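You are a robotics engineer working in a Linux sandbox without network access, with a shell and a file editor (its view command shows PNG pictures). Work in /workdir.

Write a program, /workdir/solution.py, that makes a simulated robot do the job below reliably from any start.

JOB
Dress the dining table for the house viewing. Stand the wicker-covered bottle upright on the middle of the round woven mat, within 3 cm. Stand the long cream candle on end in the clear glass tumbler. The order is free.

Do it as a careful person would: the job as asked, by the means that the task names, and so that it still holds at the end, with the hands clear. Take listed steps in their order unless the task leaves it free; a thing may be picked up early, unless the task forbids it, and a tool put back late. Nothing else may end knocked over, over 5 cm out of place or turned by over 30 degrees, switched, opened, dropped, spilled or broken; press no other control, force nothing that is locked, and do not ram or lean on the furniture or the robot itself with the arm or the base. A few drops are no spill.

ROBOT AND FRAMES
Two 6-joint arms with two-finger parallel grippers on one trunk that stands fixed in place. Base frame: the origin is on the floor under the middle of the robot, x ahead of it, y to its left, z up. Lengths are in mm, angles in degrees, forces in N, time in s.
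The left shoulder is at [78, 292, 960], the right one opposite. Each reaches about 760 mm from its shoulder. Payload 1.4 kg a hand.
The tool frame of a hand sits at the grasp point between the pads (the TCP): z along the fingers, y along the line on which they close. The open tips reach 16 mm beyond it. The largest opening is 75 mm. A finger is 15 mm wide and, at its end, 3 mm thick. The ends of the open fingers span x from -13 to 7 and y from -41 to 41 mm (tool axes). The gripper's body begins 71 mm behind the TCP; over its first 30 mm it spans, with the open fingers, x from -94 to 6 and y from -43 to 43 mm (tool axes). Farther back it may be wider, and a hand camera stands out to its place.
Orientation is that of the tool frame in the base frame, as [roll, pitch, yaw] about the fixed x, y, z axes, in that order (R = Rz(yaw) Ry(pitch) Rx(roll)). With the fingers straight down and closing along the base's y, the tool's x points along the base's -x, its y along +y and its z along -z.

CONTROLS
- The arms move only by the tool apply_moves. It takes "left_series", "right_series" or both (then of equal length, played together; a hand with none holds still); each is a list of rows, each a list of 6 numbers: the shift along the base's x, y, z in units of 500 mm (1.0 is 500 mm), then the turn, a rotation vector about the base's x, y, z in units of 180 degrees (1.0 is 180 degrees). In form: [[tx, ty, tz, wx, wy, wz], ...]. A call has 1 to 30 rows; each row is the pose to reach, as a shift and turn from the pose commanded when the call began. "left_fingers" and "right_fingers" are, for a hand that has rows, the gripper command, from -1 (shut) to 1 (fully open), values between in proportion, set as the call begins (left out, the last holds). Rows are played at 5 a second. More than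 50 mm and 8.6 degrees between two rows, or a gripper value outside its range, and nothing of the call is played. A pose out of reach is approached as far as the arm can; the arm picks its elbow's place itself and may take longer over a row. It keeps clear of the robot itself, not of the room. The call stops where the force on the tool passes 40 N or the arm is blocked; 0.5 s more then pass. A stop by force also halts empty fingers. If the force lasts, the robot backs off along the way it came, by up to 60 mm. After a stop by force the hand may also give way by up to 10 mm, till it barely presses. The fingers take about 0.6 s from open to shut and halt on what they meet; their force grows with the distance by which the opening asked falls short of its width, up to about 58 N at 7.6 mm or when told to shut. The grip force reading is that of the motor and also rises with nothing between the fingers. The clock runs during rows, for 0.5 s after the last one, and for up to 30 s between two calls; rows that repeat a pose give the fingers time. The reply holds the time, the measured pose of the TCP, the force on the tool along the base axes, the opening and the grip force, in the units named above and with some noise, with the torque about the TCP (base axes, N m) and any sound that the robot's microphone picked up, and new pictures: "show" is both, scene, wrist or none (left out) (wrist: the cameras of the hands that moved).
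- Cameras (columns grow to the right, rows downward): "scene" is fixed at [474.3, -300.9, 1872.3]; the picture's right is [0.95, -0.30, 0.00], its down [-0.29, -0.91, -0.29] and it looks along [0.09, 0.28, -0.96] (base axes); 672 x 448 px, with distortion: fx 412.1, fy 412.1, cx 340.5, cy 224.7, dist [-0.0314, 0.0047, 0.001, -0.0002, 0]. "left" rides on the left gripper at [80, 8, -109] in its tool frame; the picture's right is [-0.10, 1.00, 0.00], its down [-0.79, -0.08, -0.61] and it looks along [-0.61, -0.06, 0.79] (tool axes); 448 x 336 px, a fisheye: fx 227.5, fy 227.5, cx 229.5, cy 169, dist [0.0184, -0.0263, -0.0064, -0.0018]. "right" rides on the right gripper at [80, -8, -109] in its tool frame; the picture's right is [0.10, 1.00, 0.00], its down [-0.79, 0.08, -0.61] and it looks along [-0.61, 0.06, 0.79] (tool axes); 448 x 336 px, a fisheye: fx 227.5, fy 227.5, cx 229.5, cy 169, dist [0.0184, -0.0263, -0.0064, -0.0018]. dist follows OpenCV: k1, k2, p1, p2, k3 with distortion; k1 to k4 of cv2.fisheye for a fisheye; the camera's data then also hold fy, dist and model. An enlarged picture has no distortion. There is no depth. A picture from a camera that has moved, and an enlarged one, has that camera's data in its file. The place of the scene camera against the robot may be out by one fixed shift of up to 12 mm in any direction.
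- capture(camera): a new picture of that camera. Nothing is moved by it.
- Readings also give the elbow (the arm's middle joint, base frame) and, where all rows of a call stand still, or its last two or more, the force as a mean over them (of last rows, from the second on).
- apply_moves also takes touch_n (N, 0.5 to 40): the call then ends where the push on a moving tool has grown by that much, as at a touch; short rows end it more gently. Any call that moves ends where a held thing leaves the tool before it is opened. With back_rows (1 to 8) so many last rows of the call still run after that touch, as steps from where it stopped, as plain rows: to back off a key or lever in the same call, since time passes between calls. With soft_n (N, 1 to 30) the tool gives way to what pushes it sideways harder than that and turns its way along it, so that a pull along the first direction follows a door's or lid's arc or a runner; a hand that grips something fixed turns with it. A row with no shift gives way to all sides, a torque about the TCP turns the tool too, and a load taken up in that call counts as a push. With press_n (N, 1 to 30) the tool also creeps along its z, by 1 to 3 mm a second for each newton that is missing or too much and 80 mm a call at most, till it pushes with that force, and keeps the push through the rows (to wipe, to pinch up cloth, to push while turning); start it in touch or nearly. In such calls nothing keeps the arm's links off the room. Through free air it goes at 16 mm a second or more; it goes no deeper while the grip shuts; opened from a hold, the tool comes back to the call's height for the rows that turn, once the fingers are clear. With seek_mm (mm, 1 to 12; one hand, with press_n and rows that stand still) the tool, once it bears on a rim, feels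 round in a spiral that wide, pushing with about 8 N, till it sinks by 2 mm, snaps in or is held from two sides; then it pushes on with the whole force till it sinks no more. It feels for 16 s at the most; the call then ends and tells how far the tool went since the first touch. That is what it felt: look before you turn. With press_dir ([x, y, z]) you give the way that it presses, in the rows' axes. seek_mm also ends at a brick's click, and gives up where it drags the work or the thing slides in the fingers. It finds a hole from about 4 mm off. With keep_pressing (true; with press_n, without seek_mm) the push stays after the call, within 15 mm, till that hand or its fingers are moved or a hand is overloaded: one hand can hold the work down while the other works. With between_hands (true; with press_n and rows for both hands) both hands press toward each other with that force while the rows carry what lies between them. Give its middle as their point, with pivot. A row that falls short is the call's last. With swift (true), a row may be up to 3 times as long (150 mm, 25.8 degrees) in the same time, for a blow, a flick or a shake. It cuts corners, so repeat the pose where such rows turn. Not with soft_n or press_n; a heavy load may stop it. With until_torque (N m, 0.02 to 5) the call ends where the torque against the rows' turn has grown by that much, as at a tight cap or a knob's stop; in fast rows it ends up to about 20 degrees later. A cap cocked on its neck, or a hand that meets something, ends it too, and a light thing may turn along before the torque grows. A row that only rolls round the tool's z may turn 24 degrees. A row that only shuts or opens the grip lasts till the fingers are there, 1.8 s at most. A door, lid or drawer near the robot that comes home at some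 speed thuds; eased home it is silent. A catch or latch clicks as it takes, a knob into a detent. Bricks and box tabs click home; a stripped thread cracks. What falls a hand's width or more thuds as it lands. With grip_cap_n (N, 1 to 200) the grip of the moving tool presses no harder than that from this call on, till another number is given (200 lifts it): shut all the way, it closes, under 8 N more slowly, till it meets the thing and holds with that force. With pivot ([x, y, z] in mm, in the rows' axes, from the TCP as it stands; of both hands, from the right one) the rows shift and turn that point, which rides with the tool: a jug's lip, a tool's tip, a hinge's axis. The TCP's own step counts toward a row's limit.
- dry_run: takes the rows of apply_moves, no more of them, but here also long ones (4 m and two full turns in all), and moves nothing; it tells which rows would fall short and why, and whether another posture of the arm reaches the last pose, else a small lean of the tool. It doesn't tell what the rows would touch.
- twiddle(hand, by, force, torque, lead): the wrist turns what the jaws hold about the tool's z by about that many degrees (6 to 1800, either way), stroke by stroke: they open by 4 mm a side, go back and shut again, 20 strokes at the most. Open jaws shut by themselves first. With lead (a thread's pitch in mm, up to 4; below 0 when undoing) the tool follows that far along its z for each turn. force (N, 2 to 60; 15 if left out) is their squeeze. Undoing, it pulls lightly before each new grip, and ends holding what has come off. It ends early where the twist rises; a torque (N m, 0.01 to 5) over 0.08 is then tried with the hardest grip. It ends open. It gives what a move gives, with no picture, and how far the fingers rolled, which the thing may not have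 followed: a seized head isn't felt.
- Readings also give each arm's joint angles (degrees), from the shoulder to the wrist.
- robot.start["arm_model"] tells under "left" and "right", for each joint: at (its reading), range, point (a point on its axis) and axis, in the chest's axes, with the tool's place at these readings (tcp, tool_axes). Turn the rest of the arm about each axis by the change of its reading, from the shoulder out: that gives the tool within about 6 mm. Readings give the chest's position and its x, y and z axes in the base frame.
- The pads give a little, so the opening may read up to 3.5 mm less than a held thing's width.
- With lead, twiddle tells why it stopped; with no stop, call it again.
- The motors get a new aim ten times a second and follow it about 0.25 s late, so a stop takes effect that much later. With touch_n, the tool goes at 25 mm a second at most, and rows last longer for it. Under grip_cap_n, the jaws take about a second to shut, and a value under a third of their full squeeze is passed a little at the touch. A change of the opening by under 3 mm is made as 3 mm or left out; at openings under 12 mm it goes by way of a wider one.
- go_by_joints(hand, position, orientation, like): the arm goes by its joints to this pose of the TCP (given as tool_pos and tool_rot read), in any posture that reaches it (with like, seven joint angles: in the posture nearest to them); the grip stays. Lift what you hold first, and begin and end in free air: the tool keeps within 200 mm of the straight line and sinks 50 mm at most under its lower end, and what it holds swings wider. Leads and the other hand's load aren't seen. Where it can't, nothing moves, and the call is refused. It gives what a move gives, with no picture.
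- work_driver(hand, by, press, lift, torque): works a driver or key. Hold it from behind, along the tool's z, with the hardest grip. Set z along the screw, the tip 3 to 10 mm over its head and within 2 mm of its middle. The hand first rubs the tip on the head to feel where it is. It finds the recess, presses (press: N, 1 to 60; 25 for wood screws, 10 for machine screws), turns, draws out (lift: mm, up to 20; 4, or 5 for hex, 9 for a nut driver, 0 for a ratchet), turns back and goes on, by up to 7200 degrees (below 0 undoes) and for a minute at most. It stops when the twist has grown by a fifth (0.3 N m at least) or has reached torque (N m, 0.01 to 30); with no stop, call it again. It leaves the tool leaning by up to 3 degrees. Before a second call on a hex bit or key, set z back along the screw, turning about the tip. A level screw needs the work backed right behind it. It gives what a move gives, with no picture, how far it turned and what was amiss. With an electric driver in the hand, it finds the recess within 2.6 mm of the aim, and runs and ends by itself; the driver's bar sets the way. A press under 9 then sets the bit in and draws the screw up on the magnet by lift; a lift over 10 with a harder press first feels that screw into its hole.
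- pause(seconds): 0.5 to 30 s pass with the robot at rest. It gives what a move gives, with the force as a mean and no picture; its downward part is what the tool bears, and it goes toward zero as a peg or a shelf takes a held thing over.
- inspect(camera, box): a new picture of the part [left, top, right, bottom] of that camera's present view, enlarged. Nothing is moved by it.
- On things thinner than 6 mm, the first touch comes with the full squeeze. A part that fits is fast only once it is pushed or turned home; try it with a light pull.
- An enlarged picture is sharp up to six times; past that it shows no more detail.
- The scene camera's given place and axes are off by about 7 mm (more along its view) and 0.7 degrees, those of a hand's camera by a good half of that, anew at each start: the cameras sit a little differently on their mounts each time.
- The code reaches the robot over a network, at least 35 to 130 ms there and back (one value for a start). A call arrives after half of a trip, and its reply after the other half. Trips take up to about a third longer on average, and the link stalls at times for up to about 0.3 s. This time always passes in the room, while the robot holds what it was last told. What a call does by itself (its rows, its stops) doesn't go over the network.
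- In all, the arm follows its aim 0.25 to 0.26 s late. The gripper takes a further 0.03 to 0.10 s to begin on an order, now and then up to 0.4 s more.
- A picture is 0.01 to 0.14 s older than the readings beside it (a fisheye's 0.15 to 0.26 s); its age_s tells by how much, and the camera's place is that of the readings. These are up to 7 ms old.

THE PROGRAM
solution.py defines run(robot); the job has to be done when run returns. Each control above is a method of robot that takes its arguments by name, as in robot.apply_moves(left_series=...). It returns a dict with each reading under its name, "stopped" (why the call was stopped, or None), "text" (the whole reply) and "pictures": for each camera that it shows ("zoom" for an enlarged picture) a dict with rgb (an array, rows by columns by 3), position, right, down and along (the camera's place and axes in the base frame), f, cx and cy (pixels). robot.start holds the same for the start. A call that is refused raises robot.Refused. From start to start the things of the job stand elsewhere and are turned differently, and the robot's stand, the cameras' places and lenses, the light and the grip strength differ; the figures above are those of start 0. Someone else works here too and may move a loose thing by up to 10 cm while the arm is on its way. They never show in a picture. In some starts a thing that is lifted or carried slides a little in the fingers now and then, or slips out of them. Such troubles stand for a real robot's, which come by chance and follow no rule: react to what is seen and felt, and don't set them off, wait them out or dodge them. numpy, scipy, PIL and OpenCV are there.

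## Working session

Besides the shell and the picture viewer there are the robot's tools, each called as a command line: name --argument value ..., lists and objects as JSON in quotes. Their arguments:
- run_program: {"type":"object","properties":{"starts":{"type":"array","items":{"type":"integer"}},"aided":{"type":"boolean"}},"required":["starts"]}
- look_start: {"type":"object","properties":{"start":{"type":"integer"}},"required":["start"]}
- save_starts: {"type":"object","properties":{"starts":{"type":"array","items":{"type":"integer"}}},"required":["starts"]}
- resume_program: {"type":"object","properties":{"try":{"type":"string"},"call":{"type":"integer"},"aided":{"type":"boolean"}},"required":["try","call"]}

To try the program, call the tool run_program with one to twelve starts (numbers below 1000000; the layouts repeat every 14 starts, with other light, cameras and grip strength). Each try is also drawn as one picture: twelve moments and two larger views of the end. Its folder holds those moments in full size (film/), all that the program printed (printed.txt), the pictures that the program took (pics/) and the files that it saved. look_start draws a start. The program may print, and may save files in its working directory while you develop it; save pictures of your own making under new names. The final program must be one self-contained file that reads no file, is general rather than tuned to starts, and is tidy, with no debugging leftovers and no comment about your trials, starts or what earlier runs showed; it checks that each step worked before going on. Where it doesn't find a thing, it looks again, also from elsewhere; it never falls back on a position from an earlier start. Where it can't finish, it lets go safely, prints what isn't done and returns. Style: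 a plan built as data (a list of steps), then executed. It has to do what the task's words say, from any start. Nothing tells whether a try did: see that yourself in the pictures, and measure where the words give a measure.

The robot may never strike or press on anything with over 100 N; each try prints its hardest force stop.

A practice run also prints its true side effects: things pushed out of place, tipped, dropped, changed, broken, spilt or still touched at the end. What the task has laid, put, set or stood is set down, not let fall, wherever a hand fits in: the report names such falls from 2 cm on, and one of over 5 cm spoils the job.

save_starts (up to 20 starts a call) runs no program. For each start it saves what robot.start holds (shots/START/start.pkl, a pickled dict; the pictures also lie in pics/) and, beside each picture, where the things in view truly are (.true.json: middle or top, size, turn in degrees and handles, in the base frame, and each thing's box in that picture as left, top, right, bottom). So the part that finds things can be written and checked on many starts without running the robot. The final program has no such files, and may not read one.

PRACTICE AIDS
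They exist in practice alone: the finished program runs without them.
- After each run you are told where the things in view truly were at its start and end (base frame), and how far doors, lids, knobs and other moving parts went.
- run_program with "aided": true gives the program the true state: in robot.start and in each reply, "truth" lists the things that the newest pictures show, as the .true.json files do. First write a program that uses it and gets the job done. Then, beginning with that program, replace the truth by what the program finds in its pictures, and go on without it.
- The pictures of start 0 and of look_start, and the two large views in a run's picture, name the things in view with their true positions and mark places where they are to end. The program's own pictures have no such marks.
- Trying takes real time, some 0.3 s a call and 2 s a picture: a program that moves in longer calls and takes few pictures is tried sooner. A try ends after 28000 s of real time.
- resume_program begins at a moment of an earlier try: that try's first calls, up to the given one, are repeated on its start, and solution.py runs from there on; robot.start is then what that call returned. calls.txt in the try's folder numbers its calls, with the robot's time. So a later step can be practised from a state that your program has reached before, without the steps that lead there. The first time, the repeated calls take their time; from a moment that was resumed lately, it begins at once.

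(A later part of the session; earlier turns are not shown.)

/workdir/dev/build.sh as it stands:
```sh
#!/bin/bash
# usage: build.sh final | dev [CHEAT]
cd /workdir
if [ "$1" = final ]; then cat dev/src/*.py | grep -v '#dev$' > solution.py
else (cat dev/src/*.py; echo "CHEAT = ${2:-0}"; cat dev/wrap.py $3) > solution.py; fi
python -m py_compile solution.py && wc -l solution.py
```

```bash
cd /workdir && cat dev/src/30_arm.py dev/src/40_plan.py
```

```text
# ---------------------------------------------------------------- moving

FEELING_STEP = 4.0


class Trouble(Exception):
    """A step did not work out."""


def angle_between(a, b):
    return np.degrees(Rotation.from_matrix(a @ np.swapaxes(b, -1, -2)).magnitude())


class Arm:
    """One arm; it keeps track of its commanded pose, from which the robot counts all rows."""

    def __init__(self, job, side):
        self.job, self.side = job, side
        self.chain = Chain(job.readings["arm_model"][side], np.array(job.readings["chest position"]))
        self.commanded = self.position, self.axes

    def read(self, name):
        return np.array(self.job.readings[f"{self.side}_{name}"], float)

    @property
    def position(self):
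        return self.read("tool_pos")

    @property
    def axes(self):
        return Rotation.from_euler("xyz", self.read("tool_rot"), degrees=True).as_matrix()

    @property
    def q(self):
        return self.read("joint angles")[JOINTS]

    @property
    def opening(self):
        return float(self.read("opening"))

    def play(self, poses, opening=None):
        """Go through the poses, one a row."""
        positions, axes = (np.array(part) for part in zip(*poses))
        if len(poses) > 1 and self.chain.margin(self.chain.joints(positions, axes))[-1] < 0:
            raise Trouble(f"a pose is out of the {self.side} arm's reach")
        for first in range(0, len(poses), 30):
            part = slice(first, first + 30)
            turns = Rotation.from_matrix(axes[part] @ self.commanded[1].T).as_rotvec() / np.pi
            orders = {f"{self.side}_series": np.hstack([(positions[part] - self.commanded[0]) / 500, turns]).tolist()}
            if opening is not None:
                orders[f"{self.side}_fingers"] = float(np.clip(opening / 37.5 - 1.0, -1.0, 1.0))
            try:
                self.job.readings = self.job.robot.apply_moves(**orders)
            except self.job.robot.Refused as refusal:
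                raise Trouble(refusal) from refusal
            self.commanded = positions[part][-1], axes[part][-1]
            if self.job.readings["stopped"] or norm(self.position - self.commanded[0]) > 45:
                self.commanded = self.position, self.axes
                raise Trouble(self.job.readings["stopped"] or f"the {self.side} arm fell short")

    def line(self, position, axes=None, pace=20.0, opening=None):
        """Go straight, by `pace` mm a row."""
        start, start_axes = self.commanded
        spin = Rotation.from_matrix((start_axes if axes is None else axes) @ start_axes.T).as_rotvec()
        rows = int(max(norm(position - start) / pace, np.degrees(norm(spin)) / min(6.0, pace / 2))) + 1
        self.play([(start + (position - start) * t, Rotation.from_rotvec(spin * t).as_matrix() @ start_axes)
                   for t in np.minimum(np.arange(1, rows + 2) / rows, 1.0)], opening)

    def shift(self, by, pace=20.0, opening=None):
        self.line(self.commanded[0] + by, pace=pace, opening=opening)

    def reach(self, position, axes, pace=10.0, within=2.0, rounds=3):
        """Bring the measured pose to the given one, making up for what the joints lag."""
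        for _ in range(rounds):
            if norm(position - self.position) < within and angle_between(axes, self.axes) < within / 2:
                return
            self.line(self.commanded[0] + position - self.position, axes @ self.axes.T @ self.commanded[1], pace)

    def rest(self, rows=5, opening=None):
        self.play([self.commanded] * rows, opening)

    def sink(self, free, limit, way=-UP):
        """Go down by `free`, then feel on till the hand stays behind its command, and take the push off again."""
        self.shift(free * way, pace=8.0)
        lags = []
        while True:
            lags.append(dot(self.commanded[0] - self.position, way))
            push = lags[-1] - min(lags[-7:])
            if push > 7.5:
                break
            if FEELING_STEP * len(lags) > limit:
                raise Trouble(f"the {self.side} hand met nothing on its way down")
            self.play([(self.commanded[0] + FEELING_STEP * way, self.commanded[1])])
        note("lags", np.round(lags))  #dev
        self.shift(-push * way)

    def travel(self, goal, posts, load=(), opening=None, pace=35.0):
        """Go to joint angles through free air; `load` holds balls that cover a held thing."""
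        if self.chain.margin(goal) < 0:
            raise Trouble(f"a pose is out of the {self.side} arm's reach")
        if norm(self.position - self.commanded[0]) > 14 or angle_between(self.axes, self.commanded[1]) > 4:
            self.commanded = self.position, self.axes
        hand = np.vstack([hand_balls(max(self.opening, opening or 0.0)), np.reshape(load, (-1, 4))])
        stops = route(self.chain, self.chain.joints(*self.commanded), goal, hand, posts)
        path = np.concatenate([np.linspace(a, b, 200) for a, b in zip(stops, stops[1:])])
        positions, axes = self.chain.pose(path)
        effort = np.maximum(norm(np.diff(positions, axis=0)) / pace, angle_between(axes[1:], axes[:-1]) / 6.5).cumsum()
        rows = np.searchsorted(effort, np.linspace(0.0, effort[-1], int(effort[-1]) + 2)[1:-1])
        self.play([(positions[i + 1], axes[i + 1]) for i in [*rows, -2, -2]], opening)


# ---------------------------------------------------------------- choosing poses

# A hold on the candle: how far from its foot, with the hand camera toward the foot (1) or the wick (-1),
# and by how much the fingers lean toward the foot. While the candle lies, they may also roll round it.
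Grip = namedtuple("Grip", "along flip lean")
STANDING_GRIPS = np.array(list(product((135, 150, 165), (1, -1), (10, 17, 24, 31))), float)
LAYING_GRIPS = np.array(list(product((90, 105, 120, 135, 150), (1, -1), range(-48, 49, 12))), float)
ROLLS = np.array([0.0, 8.0, -8.0, 15.0, -15.0, 21.0, -21.0])
CANDLE_OPENING, FULL_OPENING = 52.0, 75.0
PICK_RISE, PLACE_RISE, RETREAT = 70.0, 140.0, 60.0
NECK_DIP, NECK_SHORT, NECK_STANDOFF = 5.0, 3.0, 35.0
CAMERA_PLACE, CAMERA_AXIS = np.array([80.0, 0.0, -109.0]), np.array([-0.61, 0.0, 0.79])  # in the tool frame
EASY = 12.0


def as_grip(rows):
    return Grip(*np.moveaxis(rows, -1, 0))


def grip_pose(grip, candle, inward):
    """The tool pose that holds the candle; `inward` is square to the candle and points from the hand to it."""
    along, flip, lean = (np.asarray(part) for part in grip)
    return (candle.foot + along[..., None] * candle.axis - 9.0 * inward,
            frame(flip[..., None] * mix(inward, -candle.axis, lean + 90.0), mix(inward, -candle.axis, lean)))


def way_down(candle, roll):
    """The way along which the rolled fingers come down on the lying candle."""
    return mix(-UP, unit(np.cross(candle.axis, UP)), np.asarray(roll))


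def lying_pose(grip, candle, roll, rise=0.0):
    position, axes = grip_pose(grip, candle, way_down(candle, roll))
    return position - np.asarray(rise)[..., None] * way_down(candle, roll), axes


def standing_pose(grip, rim, azimuth):
    return grip_pose(grip, Candle(flat(rim) + TUMBLER_FLOOR_Z * UP, UP), heading(azimuth))


def candle_balls(grip):
    """Balls that cover the held candle, in the tool frame."""
    position, axes = grip_pose(grip, Candle(np.zeros(3), UP), heading(0.0))
    centres = (np.linspace(0.0, CANDLE_LENGTH, 9)[:, None] * UP - position) @ axes
    return np.column_stack([centres, np.full(len(centres), 12.0)])


def ease(chain, pose, shifts, hand, posts):
    """The least room, in degrees to a joint's limit or mm to a collision, at a pose moved by each shift."""
    rooms = []
    for shift in shifts:
        q = chain.joints(pose[0] + shift, pose[1])
        centres, radii = chain.balls(q, hand)
        off_trunk = np.nan_to_num(norm(flat(centres[..., CAMERA_BALL, :] - chain.base))) - 105.0
        rooms += [chain.margin(q), chain.slack(q) - 12.0, clearance(centres, radii, posts), off_trunk]
    return np.min(rooms, 0)


def ease_lying(chain, grip, candle, posts, rolls=ROLLS):
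    """The ease of holding the lying candle, and the best roll for it; a small roll is preferred."""
    hand = hand_balls(CANDLE_OPENING, fingertips=False)
    rooms = [ease(chain, lying_pose(grip, candle, roll), (0.0, -PICK_RISE * way_down(candle, roll)), hand, posts)
             for roll in rolls]
    rooms = [np.minimum(room, 22.0) - 0.3 * abs(roll) for room, roll in zip(rooms, rolls)]
    return np.max(rooms, 0), rolls[np.argmax(rooms, 0)]


def viewing_pose(chain, grip, candle, roll, posts):
    """A pose over the lying candle from which the hand camera sees both its ends."""
    back, lean, rise = np.array(list(product(range(0, 141, 20), (0, 8, 16, 24), (100, 130, 160))), float).T
    held = Grip(grip.along - grip.flip * back, np.full(len(back), grip.flip), grip.lean + grip.flip * lean)
    positions, axes = lying_pose(held, candle, roll, rise)
    ends = candle.foot + np.array([[0.0], [CANDLE_LENGTH]]) * candle.axis
    rays = (ends - positions[:, None]) @ axes - CAMERA_PLACE
    angles = atan(rays[..., 0], rays[..., 2]) - atan(CAMERA_AXIS[0], CAMERA_AXIS[2])
    hidden = np.maximum(angles.max(-1) - 30.0, 0.0) + np.maximum(-8.0 - angles.min(-1), 0.0)
    rooms = ease(chain, (positions, axes), (0.0,), hand_balls(FULL_OPENING), posts)
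    best = np.argmax(3.0 * np.minimum(rooms, EASY) - hidden - 0.02 * back - 0.05 * lean - 0.02 * rise)
    return positions[best], axes[best]


def choose_sides(chain, grips, rim, eye, posts):
    """For each grip: the best azimuth from which to stand the candle in the tumbler, and its ease.

    Azimuths from which the arm leaves the camera at `eye` a view of the candle's foot are preferred.
    """
    azimuths = azimuth_of(rim - chain.base) + np.arange(-80.0, 81.0, 5.0)
    pose = standing_pose(as_grip(grips[:, None]), rim, azimuths)
    rooms = ease(chain, pose, (0.0, PLACE_RISE * UP, -RETREAT * heading(azimuths)), hand_balls(CANDLE_OPENING), posts)
    centres, radii = chain.balls(chain.joints(*pose), hand_balls(18.0, False))
    foot = flat(rim) + TUMBLER_FLOOR_Z * UP
    view = np.nan_to_num((norm(np.cross(centres - foot, unit(eye - foot))) - radii).min(-1))
    best = np.argmax(3.0 * np.minimum(rooms, EASY + 3) + 0.2 * rooms + 0.5 * np.clip(view, -20.0, 30.0), -1)
    return azimuths[best], rooms[np.arange(len(grips)), best]


def free_spots(chain, places, inside):
    """Candles that would lie flat on the table top, and the room round each."""
    x, y, yaw = np.array(list(product(range(280, 680, 15), range(-260, 260, 20), range(0, 360, 15))), float).T
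    points = (vec(x, y + chain.base[1], TABLE_Z + CANDLE_RADIUS)[:, None]
              + np.linspace(-0.5, 0.5, 7)[:, None] * CANDLE_LENGTH * heading(yaw)[:, None])
    gaps = [inside(points[..., :2]) - 15.0]
    for name, radius in (("mat", MAT_RADIUS), ("tumbler", TUMBLER_RADIUS + 10.0), ("bottle", BASKET_RADIUS + 10.0)):
        if name in places:
            gaps.append(norm(flat(points - (places[name].base if name == "bottle" else places[name]))) - radius)
    room = np.min(gaps, (0, 2))
    return Candle(points[room > 10, 0], heading(yaw[room > 10])), room[room > 10]


def choose_relaying(chain, grips, taking, spots, room, standing_grips, posts):
    """One of the grips, whose ease of taking is given, and a spot from which a standing grip can take the candle."""
    onward = np.max([ease_lying(chain, as_grip(row), spots, posts, ROLLS[:5])[0] for row in standing_grips], 0)
    handy = onward > 5.0
    spots, room, onward = Candle(spots.foot[handy], spots.axis[handy]), room[handy], onward[handy]
    merits = taking - 0.03 * abs(as_grip(grips).lean) - 0.05 * abs(as_grip(grips).along - 105.0)
    options = []
    for i in np.argsort(-merits)[:10] if handy.any() else ():
        laying = np.minimum(ease_lying(chain, as_grip(grips[i]), spots, posts, ROLLS[:5])[0], onward)
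        worth = np.minimum(laying, EASY + 6) + 0.25 * np.minimum(room, 60.0)
        j = np.argmax(worth)
        if min(taking[i], laying[j]) > 0:
            options.append((merits[i] + worth[j], as_grip(grips[i]), Candle(spots.foot[j], spots.axis[j])))
    return max(options, key=lambda option: option[0])[1:] if options else None


def neck_pose(neck, azimuth, back=0.0, dip=NECK_DIP):
    return neck - np.asarray(back + NECK_SHORT)[..., None] * heading(azimuth), aim(azimuth, dip)


def lookout_pose(chain, neck, azimuth, posts):
    """A pose as far before the bottle's neck as is easy, from which the hand camera sees it."""
    back, dip = np.array(list(product(range(170, 60, -10), (10, 5, 15, 20))), float).T
    positions, axes = neck_pose(neck + 5.0 * UP, azimuth, back, dip)
    rooms = ease(chain, (positions, axes), (0.0,), hand_balls(FULL_OPENING), posts)
    best = np.argmax(np.minimum(rooms, EASY) + 0.1 * back - 0.15 * abs(dip - 10.0))
    return positions[best], axes[best]


def choose_neck_side(chain, bottle, mat, posts):
    """The merit and azimuth of the best way to the neck: the handle lies beyond it or between the fingers."""
    swings = np.arange(-70.0, 71.0, 2.0)
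    azimuths = azimuth_of(bottle.base - chain.base) + swings
    neck, goal = bottle.base + NECK_HEIGHT * UP, mat + NECK_HEIGHT * UP
    pose = neck_pose(neck, azimuths)
    rooms = ease(chain, pose, (0.0, -RETREAT * heading(azimuths)), hand_balls(FULL_OPENING), posts)
    for q in (chain.joints(*pose), chain.joints(*neck_pose(goal, azimuth_of(goal - chain.base)))):
        rooms = np.minimum(rooms, chain.margin(q + chain.sag(q, BOTTLE_WEIGHT)))
    aside = abs(wrap(bottle.handle - azimuths))
    in_the_way = np.minimum(np.maximum(aside - 30.0, 0.0), np.maximum(175.0 - aside, 0.0) * 1.5)
    merits = 3.0 * np.minimum(rooms, EASY) - in_the_way - 0.25 * abs(swings) - 0.01 * norm(neck - chain.base)
    best = np.argmax(merits)
    return (merits[best] if rooms[best] > 0 else -np.inf), azimuths[best]
```

```bash
cd /workdir && cat dev/src/50_job.py
```

```text
# ---------------------------------------------------------------- knowing where things are

PARKED = np.array([0.0, -45.0, 112.0, 68.0, 90.0, 0.0])
SWUNG_OUT = PARKED - [45.0, 0.0, 0.0, 0.0, 0.0, 0.0]
LOOKOUTS = [(0.0, 230.0), (45.0, 260.0), (0.0, 380.0)]  # inward swing and reach of a hand that looks down
LOOKOUT_Z = 1120.0


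def drum(base, radius, heights):
    return np.concatenate([base + height * UP + radius * heading(np.arange(0.0, 360.0, 45.0)) for height in heights])


def around_candle(candle):
    return np.vstack([drum(candle.foot + end * candle.axis, 30.0, (0.0,)) for end in (0.0, CANDLE_LENGTH)])


def on_end(candle):
    return candle.axis[2] > 0.5


# How a thing is guessed at and fitted, what to enlarge, and the least quality of a fit that counts.
Finder = namedtuple("Finder", "guess fit extent sure")
FINDERS = {
    "mat": Finder(guess_mats, fit_mat, None, 0.3),
    "bottle": Finder(guess_bottles, fit_bottle, lambda base: drum(base, 105.0, (100.0, BOTTLE_HEIGHT)), 0.5),
    "tumbler": Finder(guess_tumblers, fit_tumbler, lambda rim: drum(rim, 70.0, (0.0,)), 0.4),
    "candle": Finder(guess_candles, fit_lying_candle, around_candle, 0.6),
}
UPRIGHT_SURE = 0.56
Hold = namedtuple("Hold", "arm grip tries")


class Job:
    """The robot and what is known of the table."""

    def __init__(self, robot):
        self.robot, self.readings = robot, robot.start
        self.arms = [Arm(self, side) for side in ("left", "right")]
        self.overview = View(robot.start["pictures"]["scene"])
        self.places = {"bottle": Bottle(guess_bottles(self.overview)[0], 0.0)}
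        self.doubted = []
        self.offset = np.zeros(3)  # from a place in the scene camera's terms to the same in the working arm's
        self.hold = None  # on the candle

    def look(self, camera="scene"):
        return View(self.robot.capture(camera=camera)["pictures"][camera])

    def zoom(self, view, points, camera="scene"):
        return View(self.robot.inspect(camera=camera, box=view.box(points))["pictures"]["zoom"])

    def outlooks(self):
        """Ever more views of the table: past the parked arms, with the arms swung out, and from the hands."""
        for stance in (PARKED, SWUNG_OUT):
            for arm in self.arms:
                self.park(arm, stance)
            self.overview = self.look()
            yield self.overview, "scene"
        for arm, (swing, reach) in product(self.arms, LOOKOUTS):
            if not (self.hold and self.hold.arm is arm):
                azimuth = arm.chain.sign * swing
                position = flat(arm.chain.base) + reach * heading(azimuth) + LOOKOUT_Z * UP
                self.park(arm, arm.chain.joints(position, aim(azimuth, 80.0)))
                yield self.look(arm.side), arm.side

    def spot(self, name, view, camera, found):
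        """Where a camera sees a thing, or None."""
        if name == "candle" and "tumbler" in found:
            floor = flat(found["tumbler"]) + TUMBLER_FLOOR_Z * UP
            closer = self.zoom(view, np.vstack([drum(floor, 45.0, (0.0,)), drum(floor, 120.0, (205.0,))]), camera)
            candle, quality = max((fit_upright_candle(closer, floor, lean) for lean in (3.0, 18.0)), key=lambda f: f[1])
            note("in tumbler", flat(candle.foot - floor), np.degrees(candle.axis[:2]), quality)  #dev
            if quality > UPRIGHT_SURE and norm(candle.foot - floor) < TUMBLER_RADIUS:
                return candle
        finder = FINDERS[name]
        for guess in finder.guess(view):
            closer = self.zoom(view, finder.extent(guess), camera) if finder.extent else view
            place, quality = finder.fit(closer, guess)
            note("spot", name, place, quality)  #dev
            if quality > finder.sure:
                return raised(name, place, found.get("mat"), view.position)
        return None

    def survey(self):
        """Find all things anew, and park the arms."""
        wanted, found = [name for name in FINDERS if not (name == "candle" and self.hold)], {}
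        for view, camera in self.outlooks():
            for name in wanted:
                place = found[name] if name in found else self.spot(name, view, camera, found)
                if place is not None:
                    found[name] = self.places[name] = place
            if len(found) == len(wanted):
                break
        for arm in self.arms:
            self.park(arm)
        self.places = found

    def place(self, name):
        if name not in self.places:
            raise Trouble(f"the {name} is not to be seen")
        return self.places[name]

    def posts(self):
        """What stands on the table, as posts for the arms to keep clear of."""
        posts = []
        if "bottle" in self.places:
            base = self.places["bottle"].base
            posts += [(*base[:2], radius, base[2] + height) for radius, height in BOTTLE_POSTS]
        if "tumbler" in self.places:
            posts.append((*self.places["tumbler"][:2], TUMBLER_RADIUS + 3, TUMBLER_RIM_Z))
        if "candle" in self.places and on_end(self.places["candle"]):
            foot, axis = self.places["candle"]
            posts += [(*(foot + s * axis)[:2], 15.0, (foot + s * axis)[2] + 10) for s in (130.0, 180.0, CANDLE_LENGTH)]
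        return posts

    def park(self, arm, stance=PARKED):
        if abs(arm.q - stance).max() > 6:
            arm.travel(stance, self.posts(), candle_balls(self.hold.grip) if self.hold and self.hold.arm is arm else ())

    def doubt(self, name, place):
        """A thing that is not met where it was seen may have been moved: look and plan anew, once for each place."""
        if all(norm(place - other) > 15 for other in self.doubted):
            self.doubted.append(place)
            raise Trouble(f"the {name} may have been moved")


def raised(name, place, mat, eye):
    """The finders take things to rest on the table: put those that are on the mat higher up their line of sight."""
    if mat is None or name not in ("bottle", "candle"):
        return place
    seen = place[0] + (BOTTLE_HEIGHT * UP if name == "bottle" else place.axis * CANDLE_LENGTH / 2)
    if norm(flat(seen - mat)) > MAT_RADIUS:
        return place
    return type(place)(place[0] + (seen - eye) * (MAT_Z - TABLE_Z) / (seen - eye)[2], place[1])


# ---------------------------------------------------------------- the candle's steps

def roll_for(job, arm, grip, candle):
    return ease_lying(arm.chain, grip, candle, [(*(post[:2] + job.offset[:2]), *post[2:]) for post in job.posts()])[1]


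def sight_lying_candle(job, arm, guess, whole):
    candle, quality = fit_near_candle(job.look(arm.side), guess, whole)
    note("near candle", candle.foot + 120 * candle.axis, azimuth_of(candle.axis), quality)  #dev
    if quality < 0.4:
        raise Trouble("the hand camera does not see the candle")
    return candle


def check_candle_held(job, arm):
    if not 9.0 < arm.opening < 25.0:
        job.hold = None
        raise Trouble("the candle is not in the fingers")


def pick_up_candle(job, arm, grip):
    """Come down on the lying candle, led by the hand camera, till the fingertips touch; then grip and lift."""
    expected, posts = job.place("candle"), job.posts()
    job.offset = np.zeros(3)
    pose = viewing_pose(arm.chain, grip, expected, roll_for(job, arm, grip, expected), posts)
    arm.travel(arm.chain.joints(*pose), posts, opening=FULL_OPENING)
    candle = sight_lying_candle(job, arm, expected, whole=True)
    off = flat(candle.foot - expected.foot + (candle.axis - expected.axis) * CANDLE_LENGTH / 2)
    if norm(off) > 30:
        job.doubt("candle", expected.foot)
    job.offset = off
    roll = roll_for(job, arm, grip, candle)
    note("roll", roll, "offset", off)  #dev
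    arm.travel(arm.chain.joints(*lying_pose(grip, candle, roll, PICK_RISE)), posts, opening=CANDLE_OPENING, pace=20.0)
    for rise in (55.0, 50.0):
        candle = sight_lying_candle(job, arm, candle, whole=False)
        arm.reach(*lying_pose(grip, candle, roll, rise), within=3.0)
    way = way_down(candle, roll)
    arm.sink(25.0, 75.0, way)
    if roll:
        arm.rest(4, opening=30.0)
        arm.sink(0.0, 40.0, way)
    note("touch", arm.position, dot(arm.position - candle.foot, candle.axis))  #dev
    arm.rest(opening=0.0)
    check_candle_held(job, arm)
    job.hold = Hold(arm, grip, tries=0)
    arm.shift(-PICK_RISE * way, pace=12.0)
    check_candle_held(job, arm)


def lay_candle(job, arm, grip, spot):
    """Lay the held candle down, and let it come to rest between the fingers before they leave."""
    spot = spot._replace(foot=spot.foot + job.offset)
    roll = roll_for(job, arm, grip, spot)
    way = way_down(spot, roll)
    arm.travel(arm.chain.joints(*lying_pose(grip, spot, roll, 55.0)), job.posts(), candle_balls(grip), pace=25.0)
    check_candle_held(job, arm)
    arm.reach(*lying_pose(grip, spot, roll, 55.0), within=5.0, rounds=1)
    arm.sink(22.0, 90.0, way)
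    note("touch", arm.position, roll)  #dev
    job.hold = None
    arm.rest(8, opening=arm.opening + 7.0)
    arm.rest(opening=CANDLE_OPENING - 12.0)
    arm.shift(-PICK_RISE * way, pace=12.0)


def carry_candle(job, arm, grip):
    job.hold = job.hold._replace(tries=job.hold.tries + 1)
    rim = job.place("tumbler") + job.offset
    azimuth = choose_sides(arm.chain, np.array([grip]), rim, job.overview.position + job.offset, job.posts())[0][0]
    note("azimuth", azimuth)  #dev
    position, axes = standing_pose(grip, rim, azimuth)
    arm.travel(arm.chain.joints(position + PLACE_RISE * UP, axes), job.posts(), candle_balls(grip), pace=25.0)
    check_candle_held(job, arm)


def sight_held_candle(job, arm, foot_z):
    """The upright candle in the hand, and the way from its foot to the tumbler's middle."""
    view, rim = job.look(), job.place("tumbler")
    gripped = flat(arm.position + 9.0 * unit(flat(arm.axes[:, 2])))
    guess = gripped - job.offset + foot_z * UP
    closer = job.zoom(view, np.vstack([drum(guess, 60.0, (0.0, CANDLE_LENGTH)), drum(rim, 55.0, (0.0,))]))
    seen, quality = fit_tumbler(closer, rim)
    note("rim", seen - rim, quality)  #dev
    if quality > 0.4:
        rim = job.places["tumbler"] = seen
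    else:
        job.doubt("tumbler", rim)
    candle, quality = max((fit_upright_candle(closer, guess, lean) for lean in (3.0, 8.0)), key=lambda fit: fit[1])
    note("held candle", flat(rim - candle.foot), np.degrees(candle.axis[:2]), quality, "foot z", foot_z)  #dev
    if quality < 0.5:
        raise Trouble("the held candle is not to be seen")
    job.offset = gripped - flat(candle.foot + job.hold.grip.along * candle.axis)
    return candle, flat(rim - candle.foot)


def righted(arm, grip, candle, way):
    """The tool pose at which the held candle is plumb, with its foot moved along the way."""
    upright = Rotation.from_rotvec(np.cross(candle.axis, UP)).as_matrix()
    return arm.position + way + grip.along * (UP - candle.axis), upright @ arm.axes


def tilt_of(candle):
    return atan(norm(flat(candle.axis)), candle.axis[2])


def lower_candle(job, arm, grip):
    """Lower the candle plumb onto the tumbler's floor; a touch on the rim tells how high its foot is."""
    drop = grip.along  # from the TCP to the foot
    for _ in range(3):
        for _ in range(4):
            candle, way = sight_held_candle(job, arm, arm.position[2] - drop)
            if norm(way) < 5.0 and tilt_of(candle) < 2.0:
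                break
            arm.reach(*righted(arm, grip, candle, way))
        arm.sink(20.0, PLACE_RISE + 60.0)
        note("touch", arm.position, arm.position[2] - drop)  #dev
        check_candle_held(job, arm)
        if arm.position[2] - drop < (TUMBLER_RIM_Z + TUMBLER_FLOOR_Z) / 2:
            return
        drop = arm.position[2] - TUMBLER_RIM_Z
        arm.shift(45.0 * UP, pace=10.0)
    raise Trouble("the candle does not go into the tumbler")


def right_candle(job, arm, grip):
    """Check that the candle stands plumb inside the tumbler, and stand it anew while it does not."""
    for good_enough in (1.8, 1.8, 2.2, 3.0, 5.0):
        candle, way = sight_held_candle(job, arm, TUMBLER_FLOOR_Z)
        if norm(way) > TUMBLER_RADIUS:
            raise Trouble("the candle stands beside the tumbler")
        if tilt_of(candle) < good_enough and norm(way) < 20.0:
            return
        position, axes = righted(arm, grip, candle, way)
        arm.shift(25.0 * UP, pace=10.0)
        arm.reach(position + 22.0 * UP, axes)
        arm.sink(15.0, 60.0)
        check_candle_held(job, arm)
    raise Trouble("the candle does not stand plumb")


def release_candle(job, arm):
    job.hold = None
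    job.places["candle"] = Candle(flat(job.place("tumbler")) + TUMBLER_FLOOR_Z * UP, UP)
    arm.rest(8, opening=arm.opening + 8.0)
    arm.rest(opening=CANDLE_OPENING)
    arm.shift(-RETREAT * unit(flat(arm.axes[:, 2])), pace=10.0)


def standing_steps(arm, grip):
    return [Step("hold the candle upright over the tumbler", carry_candle, (arm, grip)),
            Step("lower the candle into the tumbler", lower_candle, (arm, grip)),
            Step("set the candle plumb", right_candle, (arm, grip)),
            Step("let go of the candle", release_candle, (arm,))]


def plan_candle(job):
    """Stand the candle up directly, or first lay it so that it can be; no steps if it stands in the tumbler."""
    if not job.hold and on_end(job.place("candle")):
        return []
    rim, posts, eye = job.place("tumbler"), job.posts(), job.overview.position
    arm = job.hold.arm if job.hold else min(job.arms, key=lambda arm: norm(rim - arm.chain.base))
    standing = choose_sides(arm.chain, STANDING_GRIPS, rim, eye, posts)[1]
    if standing.max() < 0:
        raise Trouble("the tumbler is out of reach")
    if job.hold:
        grips, taking, steps = np.array([job.hold.grip]), np.array([EASY]), []
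        if job.hold.tries < 2 and choose_sides(arm.chain, grips, rim, eye, posts)[1][0] > 5:
            return standing_steps(arm, job.hold.grip)
    else:
        rooms = np.minimum(standing, ease_lying(arm.chain, as_grip(STANDING_GRIPS), job.place("candle"), posts)[0])
        grip = as_grip(STANDING_GRIPS[np.argmax(rooms)])
        direct = [Step("pick the candle up", pick_up_candle, (arm, grip)), *standing_steps(arm, grip)]
        note("direct", grip, rooms.max())  #dev
        if rooms.max() >= min(EASY, standing.max()):
            return direct
        grips, taking = LAYING_GRIPS, ease_lying(arm.chain, as_grip(LAYING_GRIPS), job.place("candle"), posts)[0]
    spots, room = free_spots(arm.chain, job.places, table_room(job.overview, job.place("mat")))
    handy = STANDING_GRIPS[standing >= min(EASY + 6, standing.max())]
    relaying = choose_relaying(arm.chain, grips, taking, spots, room, handy, posts)
    if not relaying:
        if job.hold or rooms.max() < 0:
            raise Trouble("the candle cannot be brought within reach")
        return direct
    grip, spot = relaying
    note("relay", grip, spot.foot + 120 * spot.axis, azimuth_of(spot.axis))  #dev
    steps = [Step("pick the candle up", pick_up_candle, (arm, grip)),
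             Step("lay the candle where it can be taken for standing", lay_candle, (arm, grip, spot))]
    return steps[1:] if job.hold else steps


# ---------------------------------------------------------------- the bottle's steps

def sight_neck(job, arm, guess, widely):
    view = job.look(arm.side)
    if not widely:
        view = job.zoom(view, drum(guess, 50.0, (-45.0, 55.0)), arm.side)
    neck, quality = fit_neck(view, guess, widely)
    note("neck", neck.point, np.degrees(neck.up[:2]), quality)  #dev
    if quality < 0.3:
        raise Trouble("the hand camera does not see the bottle's neck")
    return neck


def reach_for_bottle(job, arm, azimuth):
    """Bring the open fingers round the bottle's neck, led by the hand camera."""
    expected, posts = job.place("bottle").base + NECK_HEIGHT * UP, job.posts()
    arm.travel(arm.chain.joints(*lookout_pose(arm.chain, expected, azimuth, posts)), posts, opening=FULL_OPENING)
    neck = sight_neck(job, arm, expected, widely=True)
    if norm(flat(neck.point - expected)) > 40:
        job.doubt("bottle", expected)
    arm.reach(*neck_pose(neck.point, azimuth, 70.0), pace=15.0, within=6.0, rounds=1)
    for look in range(5):
        neck = sight_neck(job, arm, neck.point, widely=look == 0)
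        position, axes = neck_pose(neck.point, azimuth, NECK_STANDOFF)
        axes = turn(heading(azimuth), np.clip(atan(dot(neck.up, heading(azimuth - 90.0)), neck.up[2]), -5, 5)) @ axes
        if look > 0 and norm(position - arm.position) < 6.0:
            break
        arm.reach(position, axes)
    position = neck_pose(neck.point, azimuth)[0] - 2.0 * UP
    arm.shift(position - arm.position, pace=8.0)
    arm.reach(position, axes, within=2.5)
    note("at neck", arm.position - position)  #dev


def grip_bottle(job, arm):
    arm.rest(6, opening=0.0)
    note("opening", arm.opening)  #dev
    if not 31.0 < arm.opening < 44.0:
        raise Trouble("the bottle's neck is not in the fingers")


def carry_bottle(job, arm):
    """Take up the weight, carry the bottle low over the table and hand the weight to the mat, all in one move."""
    bottle, mat = job.place("bottle"), job.place("mat")
    start, axes = arm.position, arm.axes
    way, rise = flat(mat - bottle.base), MAT_Z - bottle.base[2]
    swing = np.clip(wrap(azimuth_of(start + way - arm.chain.base) - azimuth_of(axes[:, 2])), -80.0, 80.0)
    stages = [(5, 0.0, 0.0, 1.0), (3, 0.0, rise + 28.0, 1.0), (12, 1.0, rise + 28.0, 1.0), (4, 1.0, rise - 2.0, 1.0),
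              (5, 1.0, rise - 2.0, 0.0), (1, 1.0, rise - 2.0, 0.0)]  # rows; then share of the way, height, load
    poses, before = [], np.zeros(3)
    for rows, *after in stages:
        for share, height, load in np.linspace(before, after, rows + 1)[1:]:
            q = arm.chain.joints(start + share * way + height * UP, turn(UP, share * swing) @ axes)
            poses.append(arm.chain.pose(q + arm.chain.sag(q, load * BOTTLE_WEIGHT)))
        before = after
    try:
        arm.play(poses)
    finally:
        job.places["bottle"] = bottle._replace(base=bottle.base + flat(arm.position - start))
    note("landed", arm.position - start - way, "heading", azimuth_of(arm.axes[:, 2]), arm.opening)  #dev


def release_bottle(job, arm):
    arm.rest(opening=FULL_OPENING)
    arm.shift(-80.0 * unit(flat(arm.axes[:, 2])), pace=12.0)


def plan_bottle(job):
    """Carry the bottle by its neck to the mat's middle; no steps if it stands there."""
    bottle, mat = job.place("bottle"), job.place("mat")
    note("bottle off by", flat(bottle.base - mat))  #dev
    if norm(flat(bottle.base - mat)) < 17.0:
        return []
    if "candle" in job.places and not on_end(job.places["candle"]):
        if norm(flat(around_candle(job.places["candle"]) - mat)).min() < BASKET_RADIUS:
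            raise Trouble("the candle lies where the bottle is to stand")
    posts = [post for post in job.posts() if norm(post[:2] - bottle.base[:2]) > 1]
    (merit, azimuth), arm = max(((choose_neck_side(arm.chain, bottle, mat, posts), arm) for arm in job.arms),
                                key=lambda option: option[0])
    if merit == -np.inf:
        raise Trouble("the bottle or the mat is out of reach")
    note("bottle side", arm.side, azimuth, "handle", wrap(bottle.handle - azimuth))  #dev
    return [Step("reach for the bottle", reach_for_bottle, (arm, azimuth)),
            Step("grip the bottle's neck", grip_bottle, (arm,)),
            Step("set the bottle on the mat", carry_bottle, (arm,)),
            Step("let go of the bottle", release_bottle, (arm,))]


# ---------------------------------------------------------------- the plan

Step = namedtuple("Step", "words action arguments")
Goal = namedtuple("Goal", "words planner tries")
GOALS = [Goal("the candle stands in the tumbler", plan_candle, 10),
         Goal("the bottle stands on the middle of the mat", plan_bottle, 8)]


def execute(job, plan):
    for step in plan:
        print(step.words)
        step.action(job, *step.arguments)


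def back_off(job):
    """After trouble: lift a held candle clear; let anything else come to rest, let it go and draw back."""
    for arm in job.arms:
        if abs(arm.q - PARKED).max() > 6:
            arm.rest(3)
            if job.hold and job.hold.arm is arm and not 9.0 < arm.opening < 25.0:
                job.hold = None
            if job.hold and job.hold.arm is arm:
                level = abs(dot(arm.axes @ unit(np.diff(candle_balls(job.hold.grip)[:2, :3], axis=0))[0], UP)) < 0.5
                clear = TABLE_Z + PICK_RISE if level else TUMBLER_FLOOR_Z + PLACE_RISE + job.hold.grip.along
                arm.shift(max(clear - arm.position[2], 0.0) * UP, pace=12.0)
            else:
                arm.rest(opening=max(arm.opening + 35.0, CANDLE_OPENING))
                arm.shift(-RETREAT * arm.axes[:, 2], pace=12.0)


def attempt(action, *arguments):
    """Whether the action went through."""
    try:
        action(*arguments)
    except Trouble as trouble:
        print("trouble:", trouble)
        return False
    return True


def run(robot):
    job = Job(robot)
    tries = {goal: goal.tries for goal in GOALS}
    while True:
        attempt(job.survey)
        undone = []
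        for goal in GOALS:
            try:
                plan = goal.planner(job)
            except Trouble as trouble:
                print("trouble:", trouble)
                plan = None
            if plan == []:
                continue
            undone.append(goal.words)
            if tries[goal] > 0:
                tries[goal] -= 1 if plan else 4
                if plan and not attempt(execute, job, plan):
                    attempt(back_off, job)
                break
        else:
            print("Not done: " + "; ".join(undone) if undone else "The table is dressed.")
            return
```

```bash
cd /workdir && dev/build.sh dev 0
```

```text
1422 solution.py
```

run_program --starts '[0,1,6,10]' --aided true

```text
start 0: the program ran to its end; ended at 247 s after 201 calls; force stops 0; side effects: none; picture: runs/027_start0/film.png
truly, at the start (base frame, mm): wicker demijohn middle [649.0, -340.0, 883.0], turned -90.0 degrees; round seagrass mat middle [607.0, -44.0, 759.0], turned -90.0 degrees; dinner candle middle [643.0, 356.0, 761.0], turned 73.0 degrees; tumbler middle [515.0, 302.0, 796.0], turned 102.0 degrees; green stopper middle [650.0, -340.0, 1014.0], turned -90.0 degrees
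truly, at the end (base frame, mm): wicker demijohn middle [600.0, -30.0, 895.0], turned -79.0 degrees; round seagrass mat middle [604.0, -25.0, 759.0], turned -89.0 degrees; dinner candle middle [517.0, 301.0, 882.0], turned 166.0 degrees; tumbler middle [515.0, 302.0, 796.0], turned 102.0 degrees
trouble: the candle may have been moved
trouble: the candle may have been moved

start 1: the program ran to its end; ended at 299 s after 258 calls; force stops 0; side effects: none; picture: runs/027_start1/film.png
truly, at the start (base frame, mm): wicker demijohn middle [412.0, -342.0, 883.0], turned -93.0 degrees; round seagrass mat middle [541.0, 8.0, 759.0], turned -91.0 degrees; dinner candle middle [567.0, 296.0, 761.0], turned -11.0 degrees; tumbler middle [516.0, 511.0, 796.0], turned -173.0 degrees; green stopper middle [413.0, -342.0, 1014.0], turned -93.0 degrees; woven place mat middle [549.0, 26.0, 752.0], its own corners [[409.0, -202.0, 753.0], [690.0, -183.0, 753.0], [691.0, 246.0, 753.0], [382.0, 218.0, 753.0]], 93% lying open
truly, at the end (base frame, mm): wicker demijohn middle [412.0, -340.0, 883.0], turned -95.0 degrees; round seagrass mat middle [541.0, 8.0, 759.0], turned -91.0 degrees; dinner candle middle [521.0, 516.0, 882.0], turned -152.0 degrees; tumbler middle [516.0, 511.0, 796.0], turned -173.0 degrees; green stopper middle [413.0, -340.0, 1014.0], turned -95.0 degrees
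trouble: the hand camera does not see the bottle's neck
trouble: the hand camera does not see the bottle's neck
trouble: the hand camera does not see the bottle's neck
trouble: a pose is out of the right arm's reach
trouble: a pose is out of the right arm's reach
trouble: a pose is out of the right arm's reach
trouble: a pose is out of the right arm's reach
trouble: the right arm fell short
trouble: the hand camera does not see the bottle's neck
trouble: a pose is out of the right arm's reach
trouble: a pose is out of the right arm's reach
Not done: the bottle stands on the middle of the mat

start 6: the program ran to its end; ended at 126 s after 106 calls; force stops 0; side effects: none; picture: runs/027_start6/film.png
truly, at the start (base frame, mm): wicker demijohn middle [499.0, -340.0, 883.0], turned -90.0 degrees; round seagrass mat middle [491.0, -42.0, 759.0], turned -91.0 degrees; dinner candle middle [342.0, 303.0, 761.0], turned -131.0 degrees; tumbler middle [496.0, 371.0, 796.0], turned 25.0 degrees; green stopper middle [500.0, -340.0, 1014.0], turned -90.0 degrees; woven place mat middle [498.0, -25.0, 752.0], its own corners [[359.0, -253.0, 753.0], [636.0, -234.0, 753.0], [640.0, 196.0, 753.0], [332.0, 169.0, 753.0]], 94% lying open
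truly, at the end (base frame, mm): wicker demijohn middle [484.0, -52.0, 895.0], turned -60.0 degrees; round seagrass mat middle [492.0, -41.0, 759.0], turned -91.0 degrees; dinner candle middle [495.0, 372.0, 882.0], turned -108.0 degrees; tumbler middle [496.0, 371.0, 796.0], turned 25.0 degrees; green stopper middle [485.0, -51.0, 1027.0], turned -60.0 degrees

start 10: the program ran to its end; ended at 200 s after 157 calls; force stops 0; side effects: none; picture: runs/027_start10/film.png
truly, at the start (base frame, mm): wicker demijohn middle [488.0, -390.0, 883.0], turned -163.0 degrees; round seagrass mat middle [503.0, -47.0, 759.0], turned 88.0 degrees; dinner candle middle [575.0, 237.0, 761.0], turned 6.0 degrees; tumbler middle [460.0, 372.0, 796.0], turned -10.0 degrees; green stopper middle [488.0, -391.0, 1014.0], turned -163.0 degrees; padded stool middle [165.0, -625.0, 331.0], turned -98.0 degrees
truly, at the end (base frame, mm): wicker demijohn middle [489.0, -55.0, 895.0], turned -85.0 degrees; round seagrass mat middle [503.0, -47.0, 759.0], turned 88.0 degrees; dinner candle middle [463.0, 377.0, 882.0], turned 170.0 degrees; tumbler middle [460.0, 372.0, 796.0], turned -10.0 degrees; green stopper middle [490.0, -55.0, 1026.0], turned -85.0 degrees
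```

```bash
cd /workdir && cat runs/027_start0/notes.txt | cut -c1-170
```

```text
   #3 t6       TRUE candle [643.0, 356.0, 761.0] 73.00 0 [750.0, 772.0]
   #3 t6       TRUE demi [649.0, -340.0, 883.0] -90.00 0 [750.0, 1016.0]
   #3 t6       TRUE tumbler [515.0, 302.0, 796.0] 102.00 0 [750.0, 842.0]
   #3 t6       TRUE seagrass [607.0, -44.0, 759.0] -90.00 0 [756.0, 762.0]
   #3 t6       TRUE stopper [650.0, -340.0, 1014.0] -90.00 0 [1000.0, 1028.0]
   #3 t6 spot mat [593.  -21.9 762. ] 0.62
   #4 t6 spot bottle ([ 640.2 -325.8  750. ] 189.00) 0.84
   #5 t6 spot tumbler [500.1 330.3 842. ] 1.00
   #6 t6 in tumbler [ 18.4 -21.8   0. ] [ -0.2 -23.1] 0.31
   #7 t6 spot candle ([596.1 277.7 760. ] [0.3 1.  0. ]) 0.96
   #7 t6 direct (135.00 -1.00 10.00) -8.27
   #7 t6 relay (120.00 1.00 -24.00) [430. 237. 760.] -90.00
pick the candle up
   #9 t17 near candle [646.7 347.8 774.4] 69.60 0.95
trouble: the candle may have been moved
   #14 t26 spot mat [593.  -22.1 762. ] 0.62
   #15 t26 spot bottle ([ 640.1 -326.1  750. ] 189.00) 0.84
   #16 t26 spot tumbler [500.1 330.2 842. ] 1.00
   #17 t26 in tumbler [30.   3.8  0. ] [ -2.2 -28.4] 0.32
   #18 t26 spot candle ([596.2 277.8 760. ] [0.3 1.  0. ]) 0.95
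   #18 t26 direct (135.00 -1.00 10.00) -8.27
   #18 t26 relay (120.00 1.00 -24.00) [430. 237. 760.] -90.00
pick the candle up
   #20 t36 near candle [646.7 348.5 774.5] 69.56 0.95
   #20 t36 roll 15.00 offset [ 16.1 -44.2   0. ]
   #22 t40 near candle [641.9 351.1 771.1] 69.24 0.76
   #24 t42 near candle [642.1 351.  767.6] 69.50 0.78
   #34 t51 lags [ 5.  5.  4.  4.  5.  4.  7. 11. 14.]
   #40 t57 lags [ 4.  8.  9. 13.]
   #41 t58 touch [641.5 350.8 776.6] 119.58
lay the candle where it can be taken for standing
   #55 t77 lags [ 2.  2.  2.  2.  1.  2.  1.  2.  5.  8. 11.]
   #56 t78 touch [445.  192.5 774. ] -8.00
   #61 t88       TRUE candle [443.0, 194.0, 761.0] -87.00 18 [747.0, 775.0]
   #61 t88 spot mat [592.7 -21.7 762. ] 0.62
   #62 t88 spot bottle ([ 640.2 -325.9  750. ] 189.00) 0.85
   #63 t88 spot tumbler [500.1 330.2 842. ] 1.00
   #64 t88 in tumbler [29.1  1.6  0. ] [ -2.1 -28.2] 0.33
   #65 t88 spot candle ([418.7 345.5 760. ] [ 0.1 -1.   0. ]) 0.91
   #65 t88 direct (135.00 1.00 10.00) 22.00
pick the candle up
   #67 t96 near candle [443.4 194.2 767.6] -89.44 0.96
trouble: the candle may have been moved
   #72 t106 spot mat [593.1 -22.1 762. ] 0.62
   #73 t106 spot bottle ([ 640.2 -325.9  750. ] 189.00) 0.85
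   #74 t106 spot tumbler [500.1 330.4 842. ] 1.00
   #75 t106 in tumbler [ 18.1 -22.2   0. ] [ -0.1 -23. ] 0.31
   #76 t106 spot candle ([418.3 345.7 760. ] [ 0.1 -1.   0. ]) 0.91
   #76 t106 direct (135.00 1.00 10.00) 22.00
pick the candle up
   #78 t113 near candle [443.  194.7 768.5] -89.39 0.96
   #78 t113 roll 0.00 offset [ 16.2 -31.3   0. ]
   #80 t116 near candle [445.6 193.3 765.9] -89.34 0.83
   #84 t120 near candle [445.3 193.  765.4] -89.26 0.82
   #97 t131 lags [ 4.  4.  4.  4.  4.  5.  5.  5.  7. 11. 15.]
   #98 t132 touch [446.6 177.7 772. ] 135.27
hold the candle upright over the tumbler
   #100 t136 azimuth -35.12
lower the candle into the tumbler
   #102 t142       TRUE candle [521.0, 294.0, 1018.0] 53.00 88 [897.0, 1139.0]
   #103 t142 rim [-0.1  0.6  0. ] 0.86
   #103 t142 held candle [ 2.7 18.4 -0. ] [5.5 5.8] 0.85 foot z 901.00
   #106 t146       TRUE candle [512.0, 300.0, 1018.0] -148.00 92 [897.0, 1139.0]
   #107 t146 rim [-0.2  0.7  0. ] 0.87
   #107 t146 held candle [-0.5  1.9 -0. ] [-0.4 -0.4] 0.84 foot z 902.20
   #141 t174 lags [-1. -0. -1. -1. -1. -0. -0.  0. -0.  0. -0. -1. -1. -1. -1. -2. -1. -3. -1. -2. -1. -2. -2. -1. -2. -1. -1. -1. -1. -2. -2. -0.  3.  7.]
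   #142 t175 touch [498.8 308.6 900.8] 765.80
set the candle plumb
   #143 t175       TRUE candle [513.0, 301.0, 883.0] -154.00 93 [761.0, 1004.0]
   #144 t175 rim [ 0.1 -1.   0. ] 0.79
   #144 t175 held candle [-5.2 -4.1  0. ] [-2.4 -1.5] 0.78 foot z 762.00
   #153 t186 lags [-1. -2. -1. -2. -1.  2.  6.]
   #155 t186       TRUE candle [520.0, 302.0, 883.0] -159.00 93 [761.0, 1004.0]
   #156 t186 rim [-0.7  0.2  0. ] 0.73
   #156 t186 held candle [-12.1  -3.    0. ] [-2.1 -0.6] 0.78 foot z 762.00
   #166 t198 lags [-1. -1. -1.  0.  3.  7.]
   #168 t199       TRUE candle [512.0, 298.0, 883.0] -163.00 93 [761.0, 1004.0]
   #169 t199 rim [ 0.7 -0.1  0. ] 0.80
   #169 t199 held candle [-3.4  2.5  0. ] [-2.  -0.1] 0.80 foot z 762.00
let go of the candle
   #174 t211       TRUE candle [517.0, 301.0, 882.0] 166.00 92 [761.0, 1003.0]
   #174 t211 spot mat [593.3 -21.7 762. ] 0.62
   #175 t211 spot bottle ([ 640.2 -325.9  750. ] 189.00) 0.85
   #176 t211 spot tumbler [499.9 330.6 842. ] 0.91
   #177 t211 in tumbler [ 3.  -2.4  0. ] [0.5 1.6] 0.84
   #177 t211 bottle off by [  47.  -304.2   -0. ]
   #177 t211 bottle side right 5.44 handle -176.44
reach for the bottle
   #179 t217 neck [ 648.1 -335.2  962.4] [-2.5 -4.4] 0.63
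   #181 t220 neck [ 655.2 -335.6  967.6] [-4.1  0.4] 0.66
   #185 t223 neck [ 658.2 -336.4  974.1] [-4.4  0.5] 0.66
   #190 t226 neck [ 656.9 -336.4  973.9] [-4.  -0.5] 0.63
   #192 t229 at neck [ 0.5 -0.2 -1.1]
grip the bottle's neck
   #193 t231 opening 37.00
set the bottle on the mat
   #194 t238 landed [-2.2 -0.4 13.8] heading 26.07 36.80
let go of the bottle
   #198 t246       TRUE demi [600.0, -30.0, 895.0] -79.00 0 [762.0, 1028.0]
   #198 t246       TRUE seagrass [604.0, -25.0, 759.0] -89.00 0 [756.0, 762.0]
   #198 t246       TRUE stopper [601.0, -30.0, 1027.0] -79.00 0 [1012.0, 1041.0]
   #198 t246 spot mat [590.4  -2.8 762. ] 0.61
   #199 t246 spot bottle ([591.3  -5.2 750. ] 201.00) 0.81
   #200 t246 spot tumbler [499.7 330.8 842. ] 0.91
   #201 t246 in tumbler [ 3.2 -2.7  0. ] [0.5 1.7] 0.84
   #201 t246 bottle off by [-0.8 -6.6  0. ]
The table is dressed.
```

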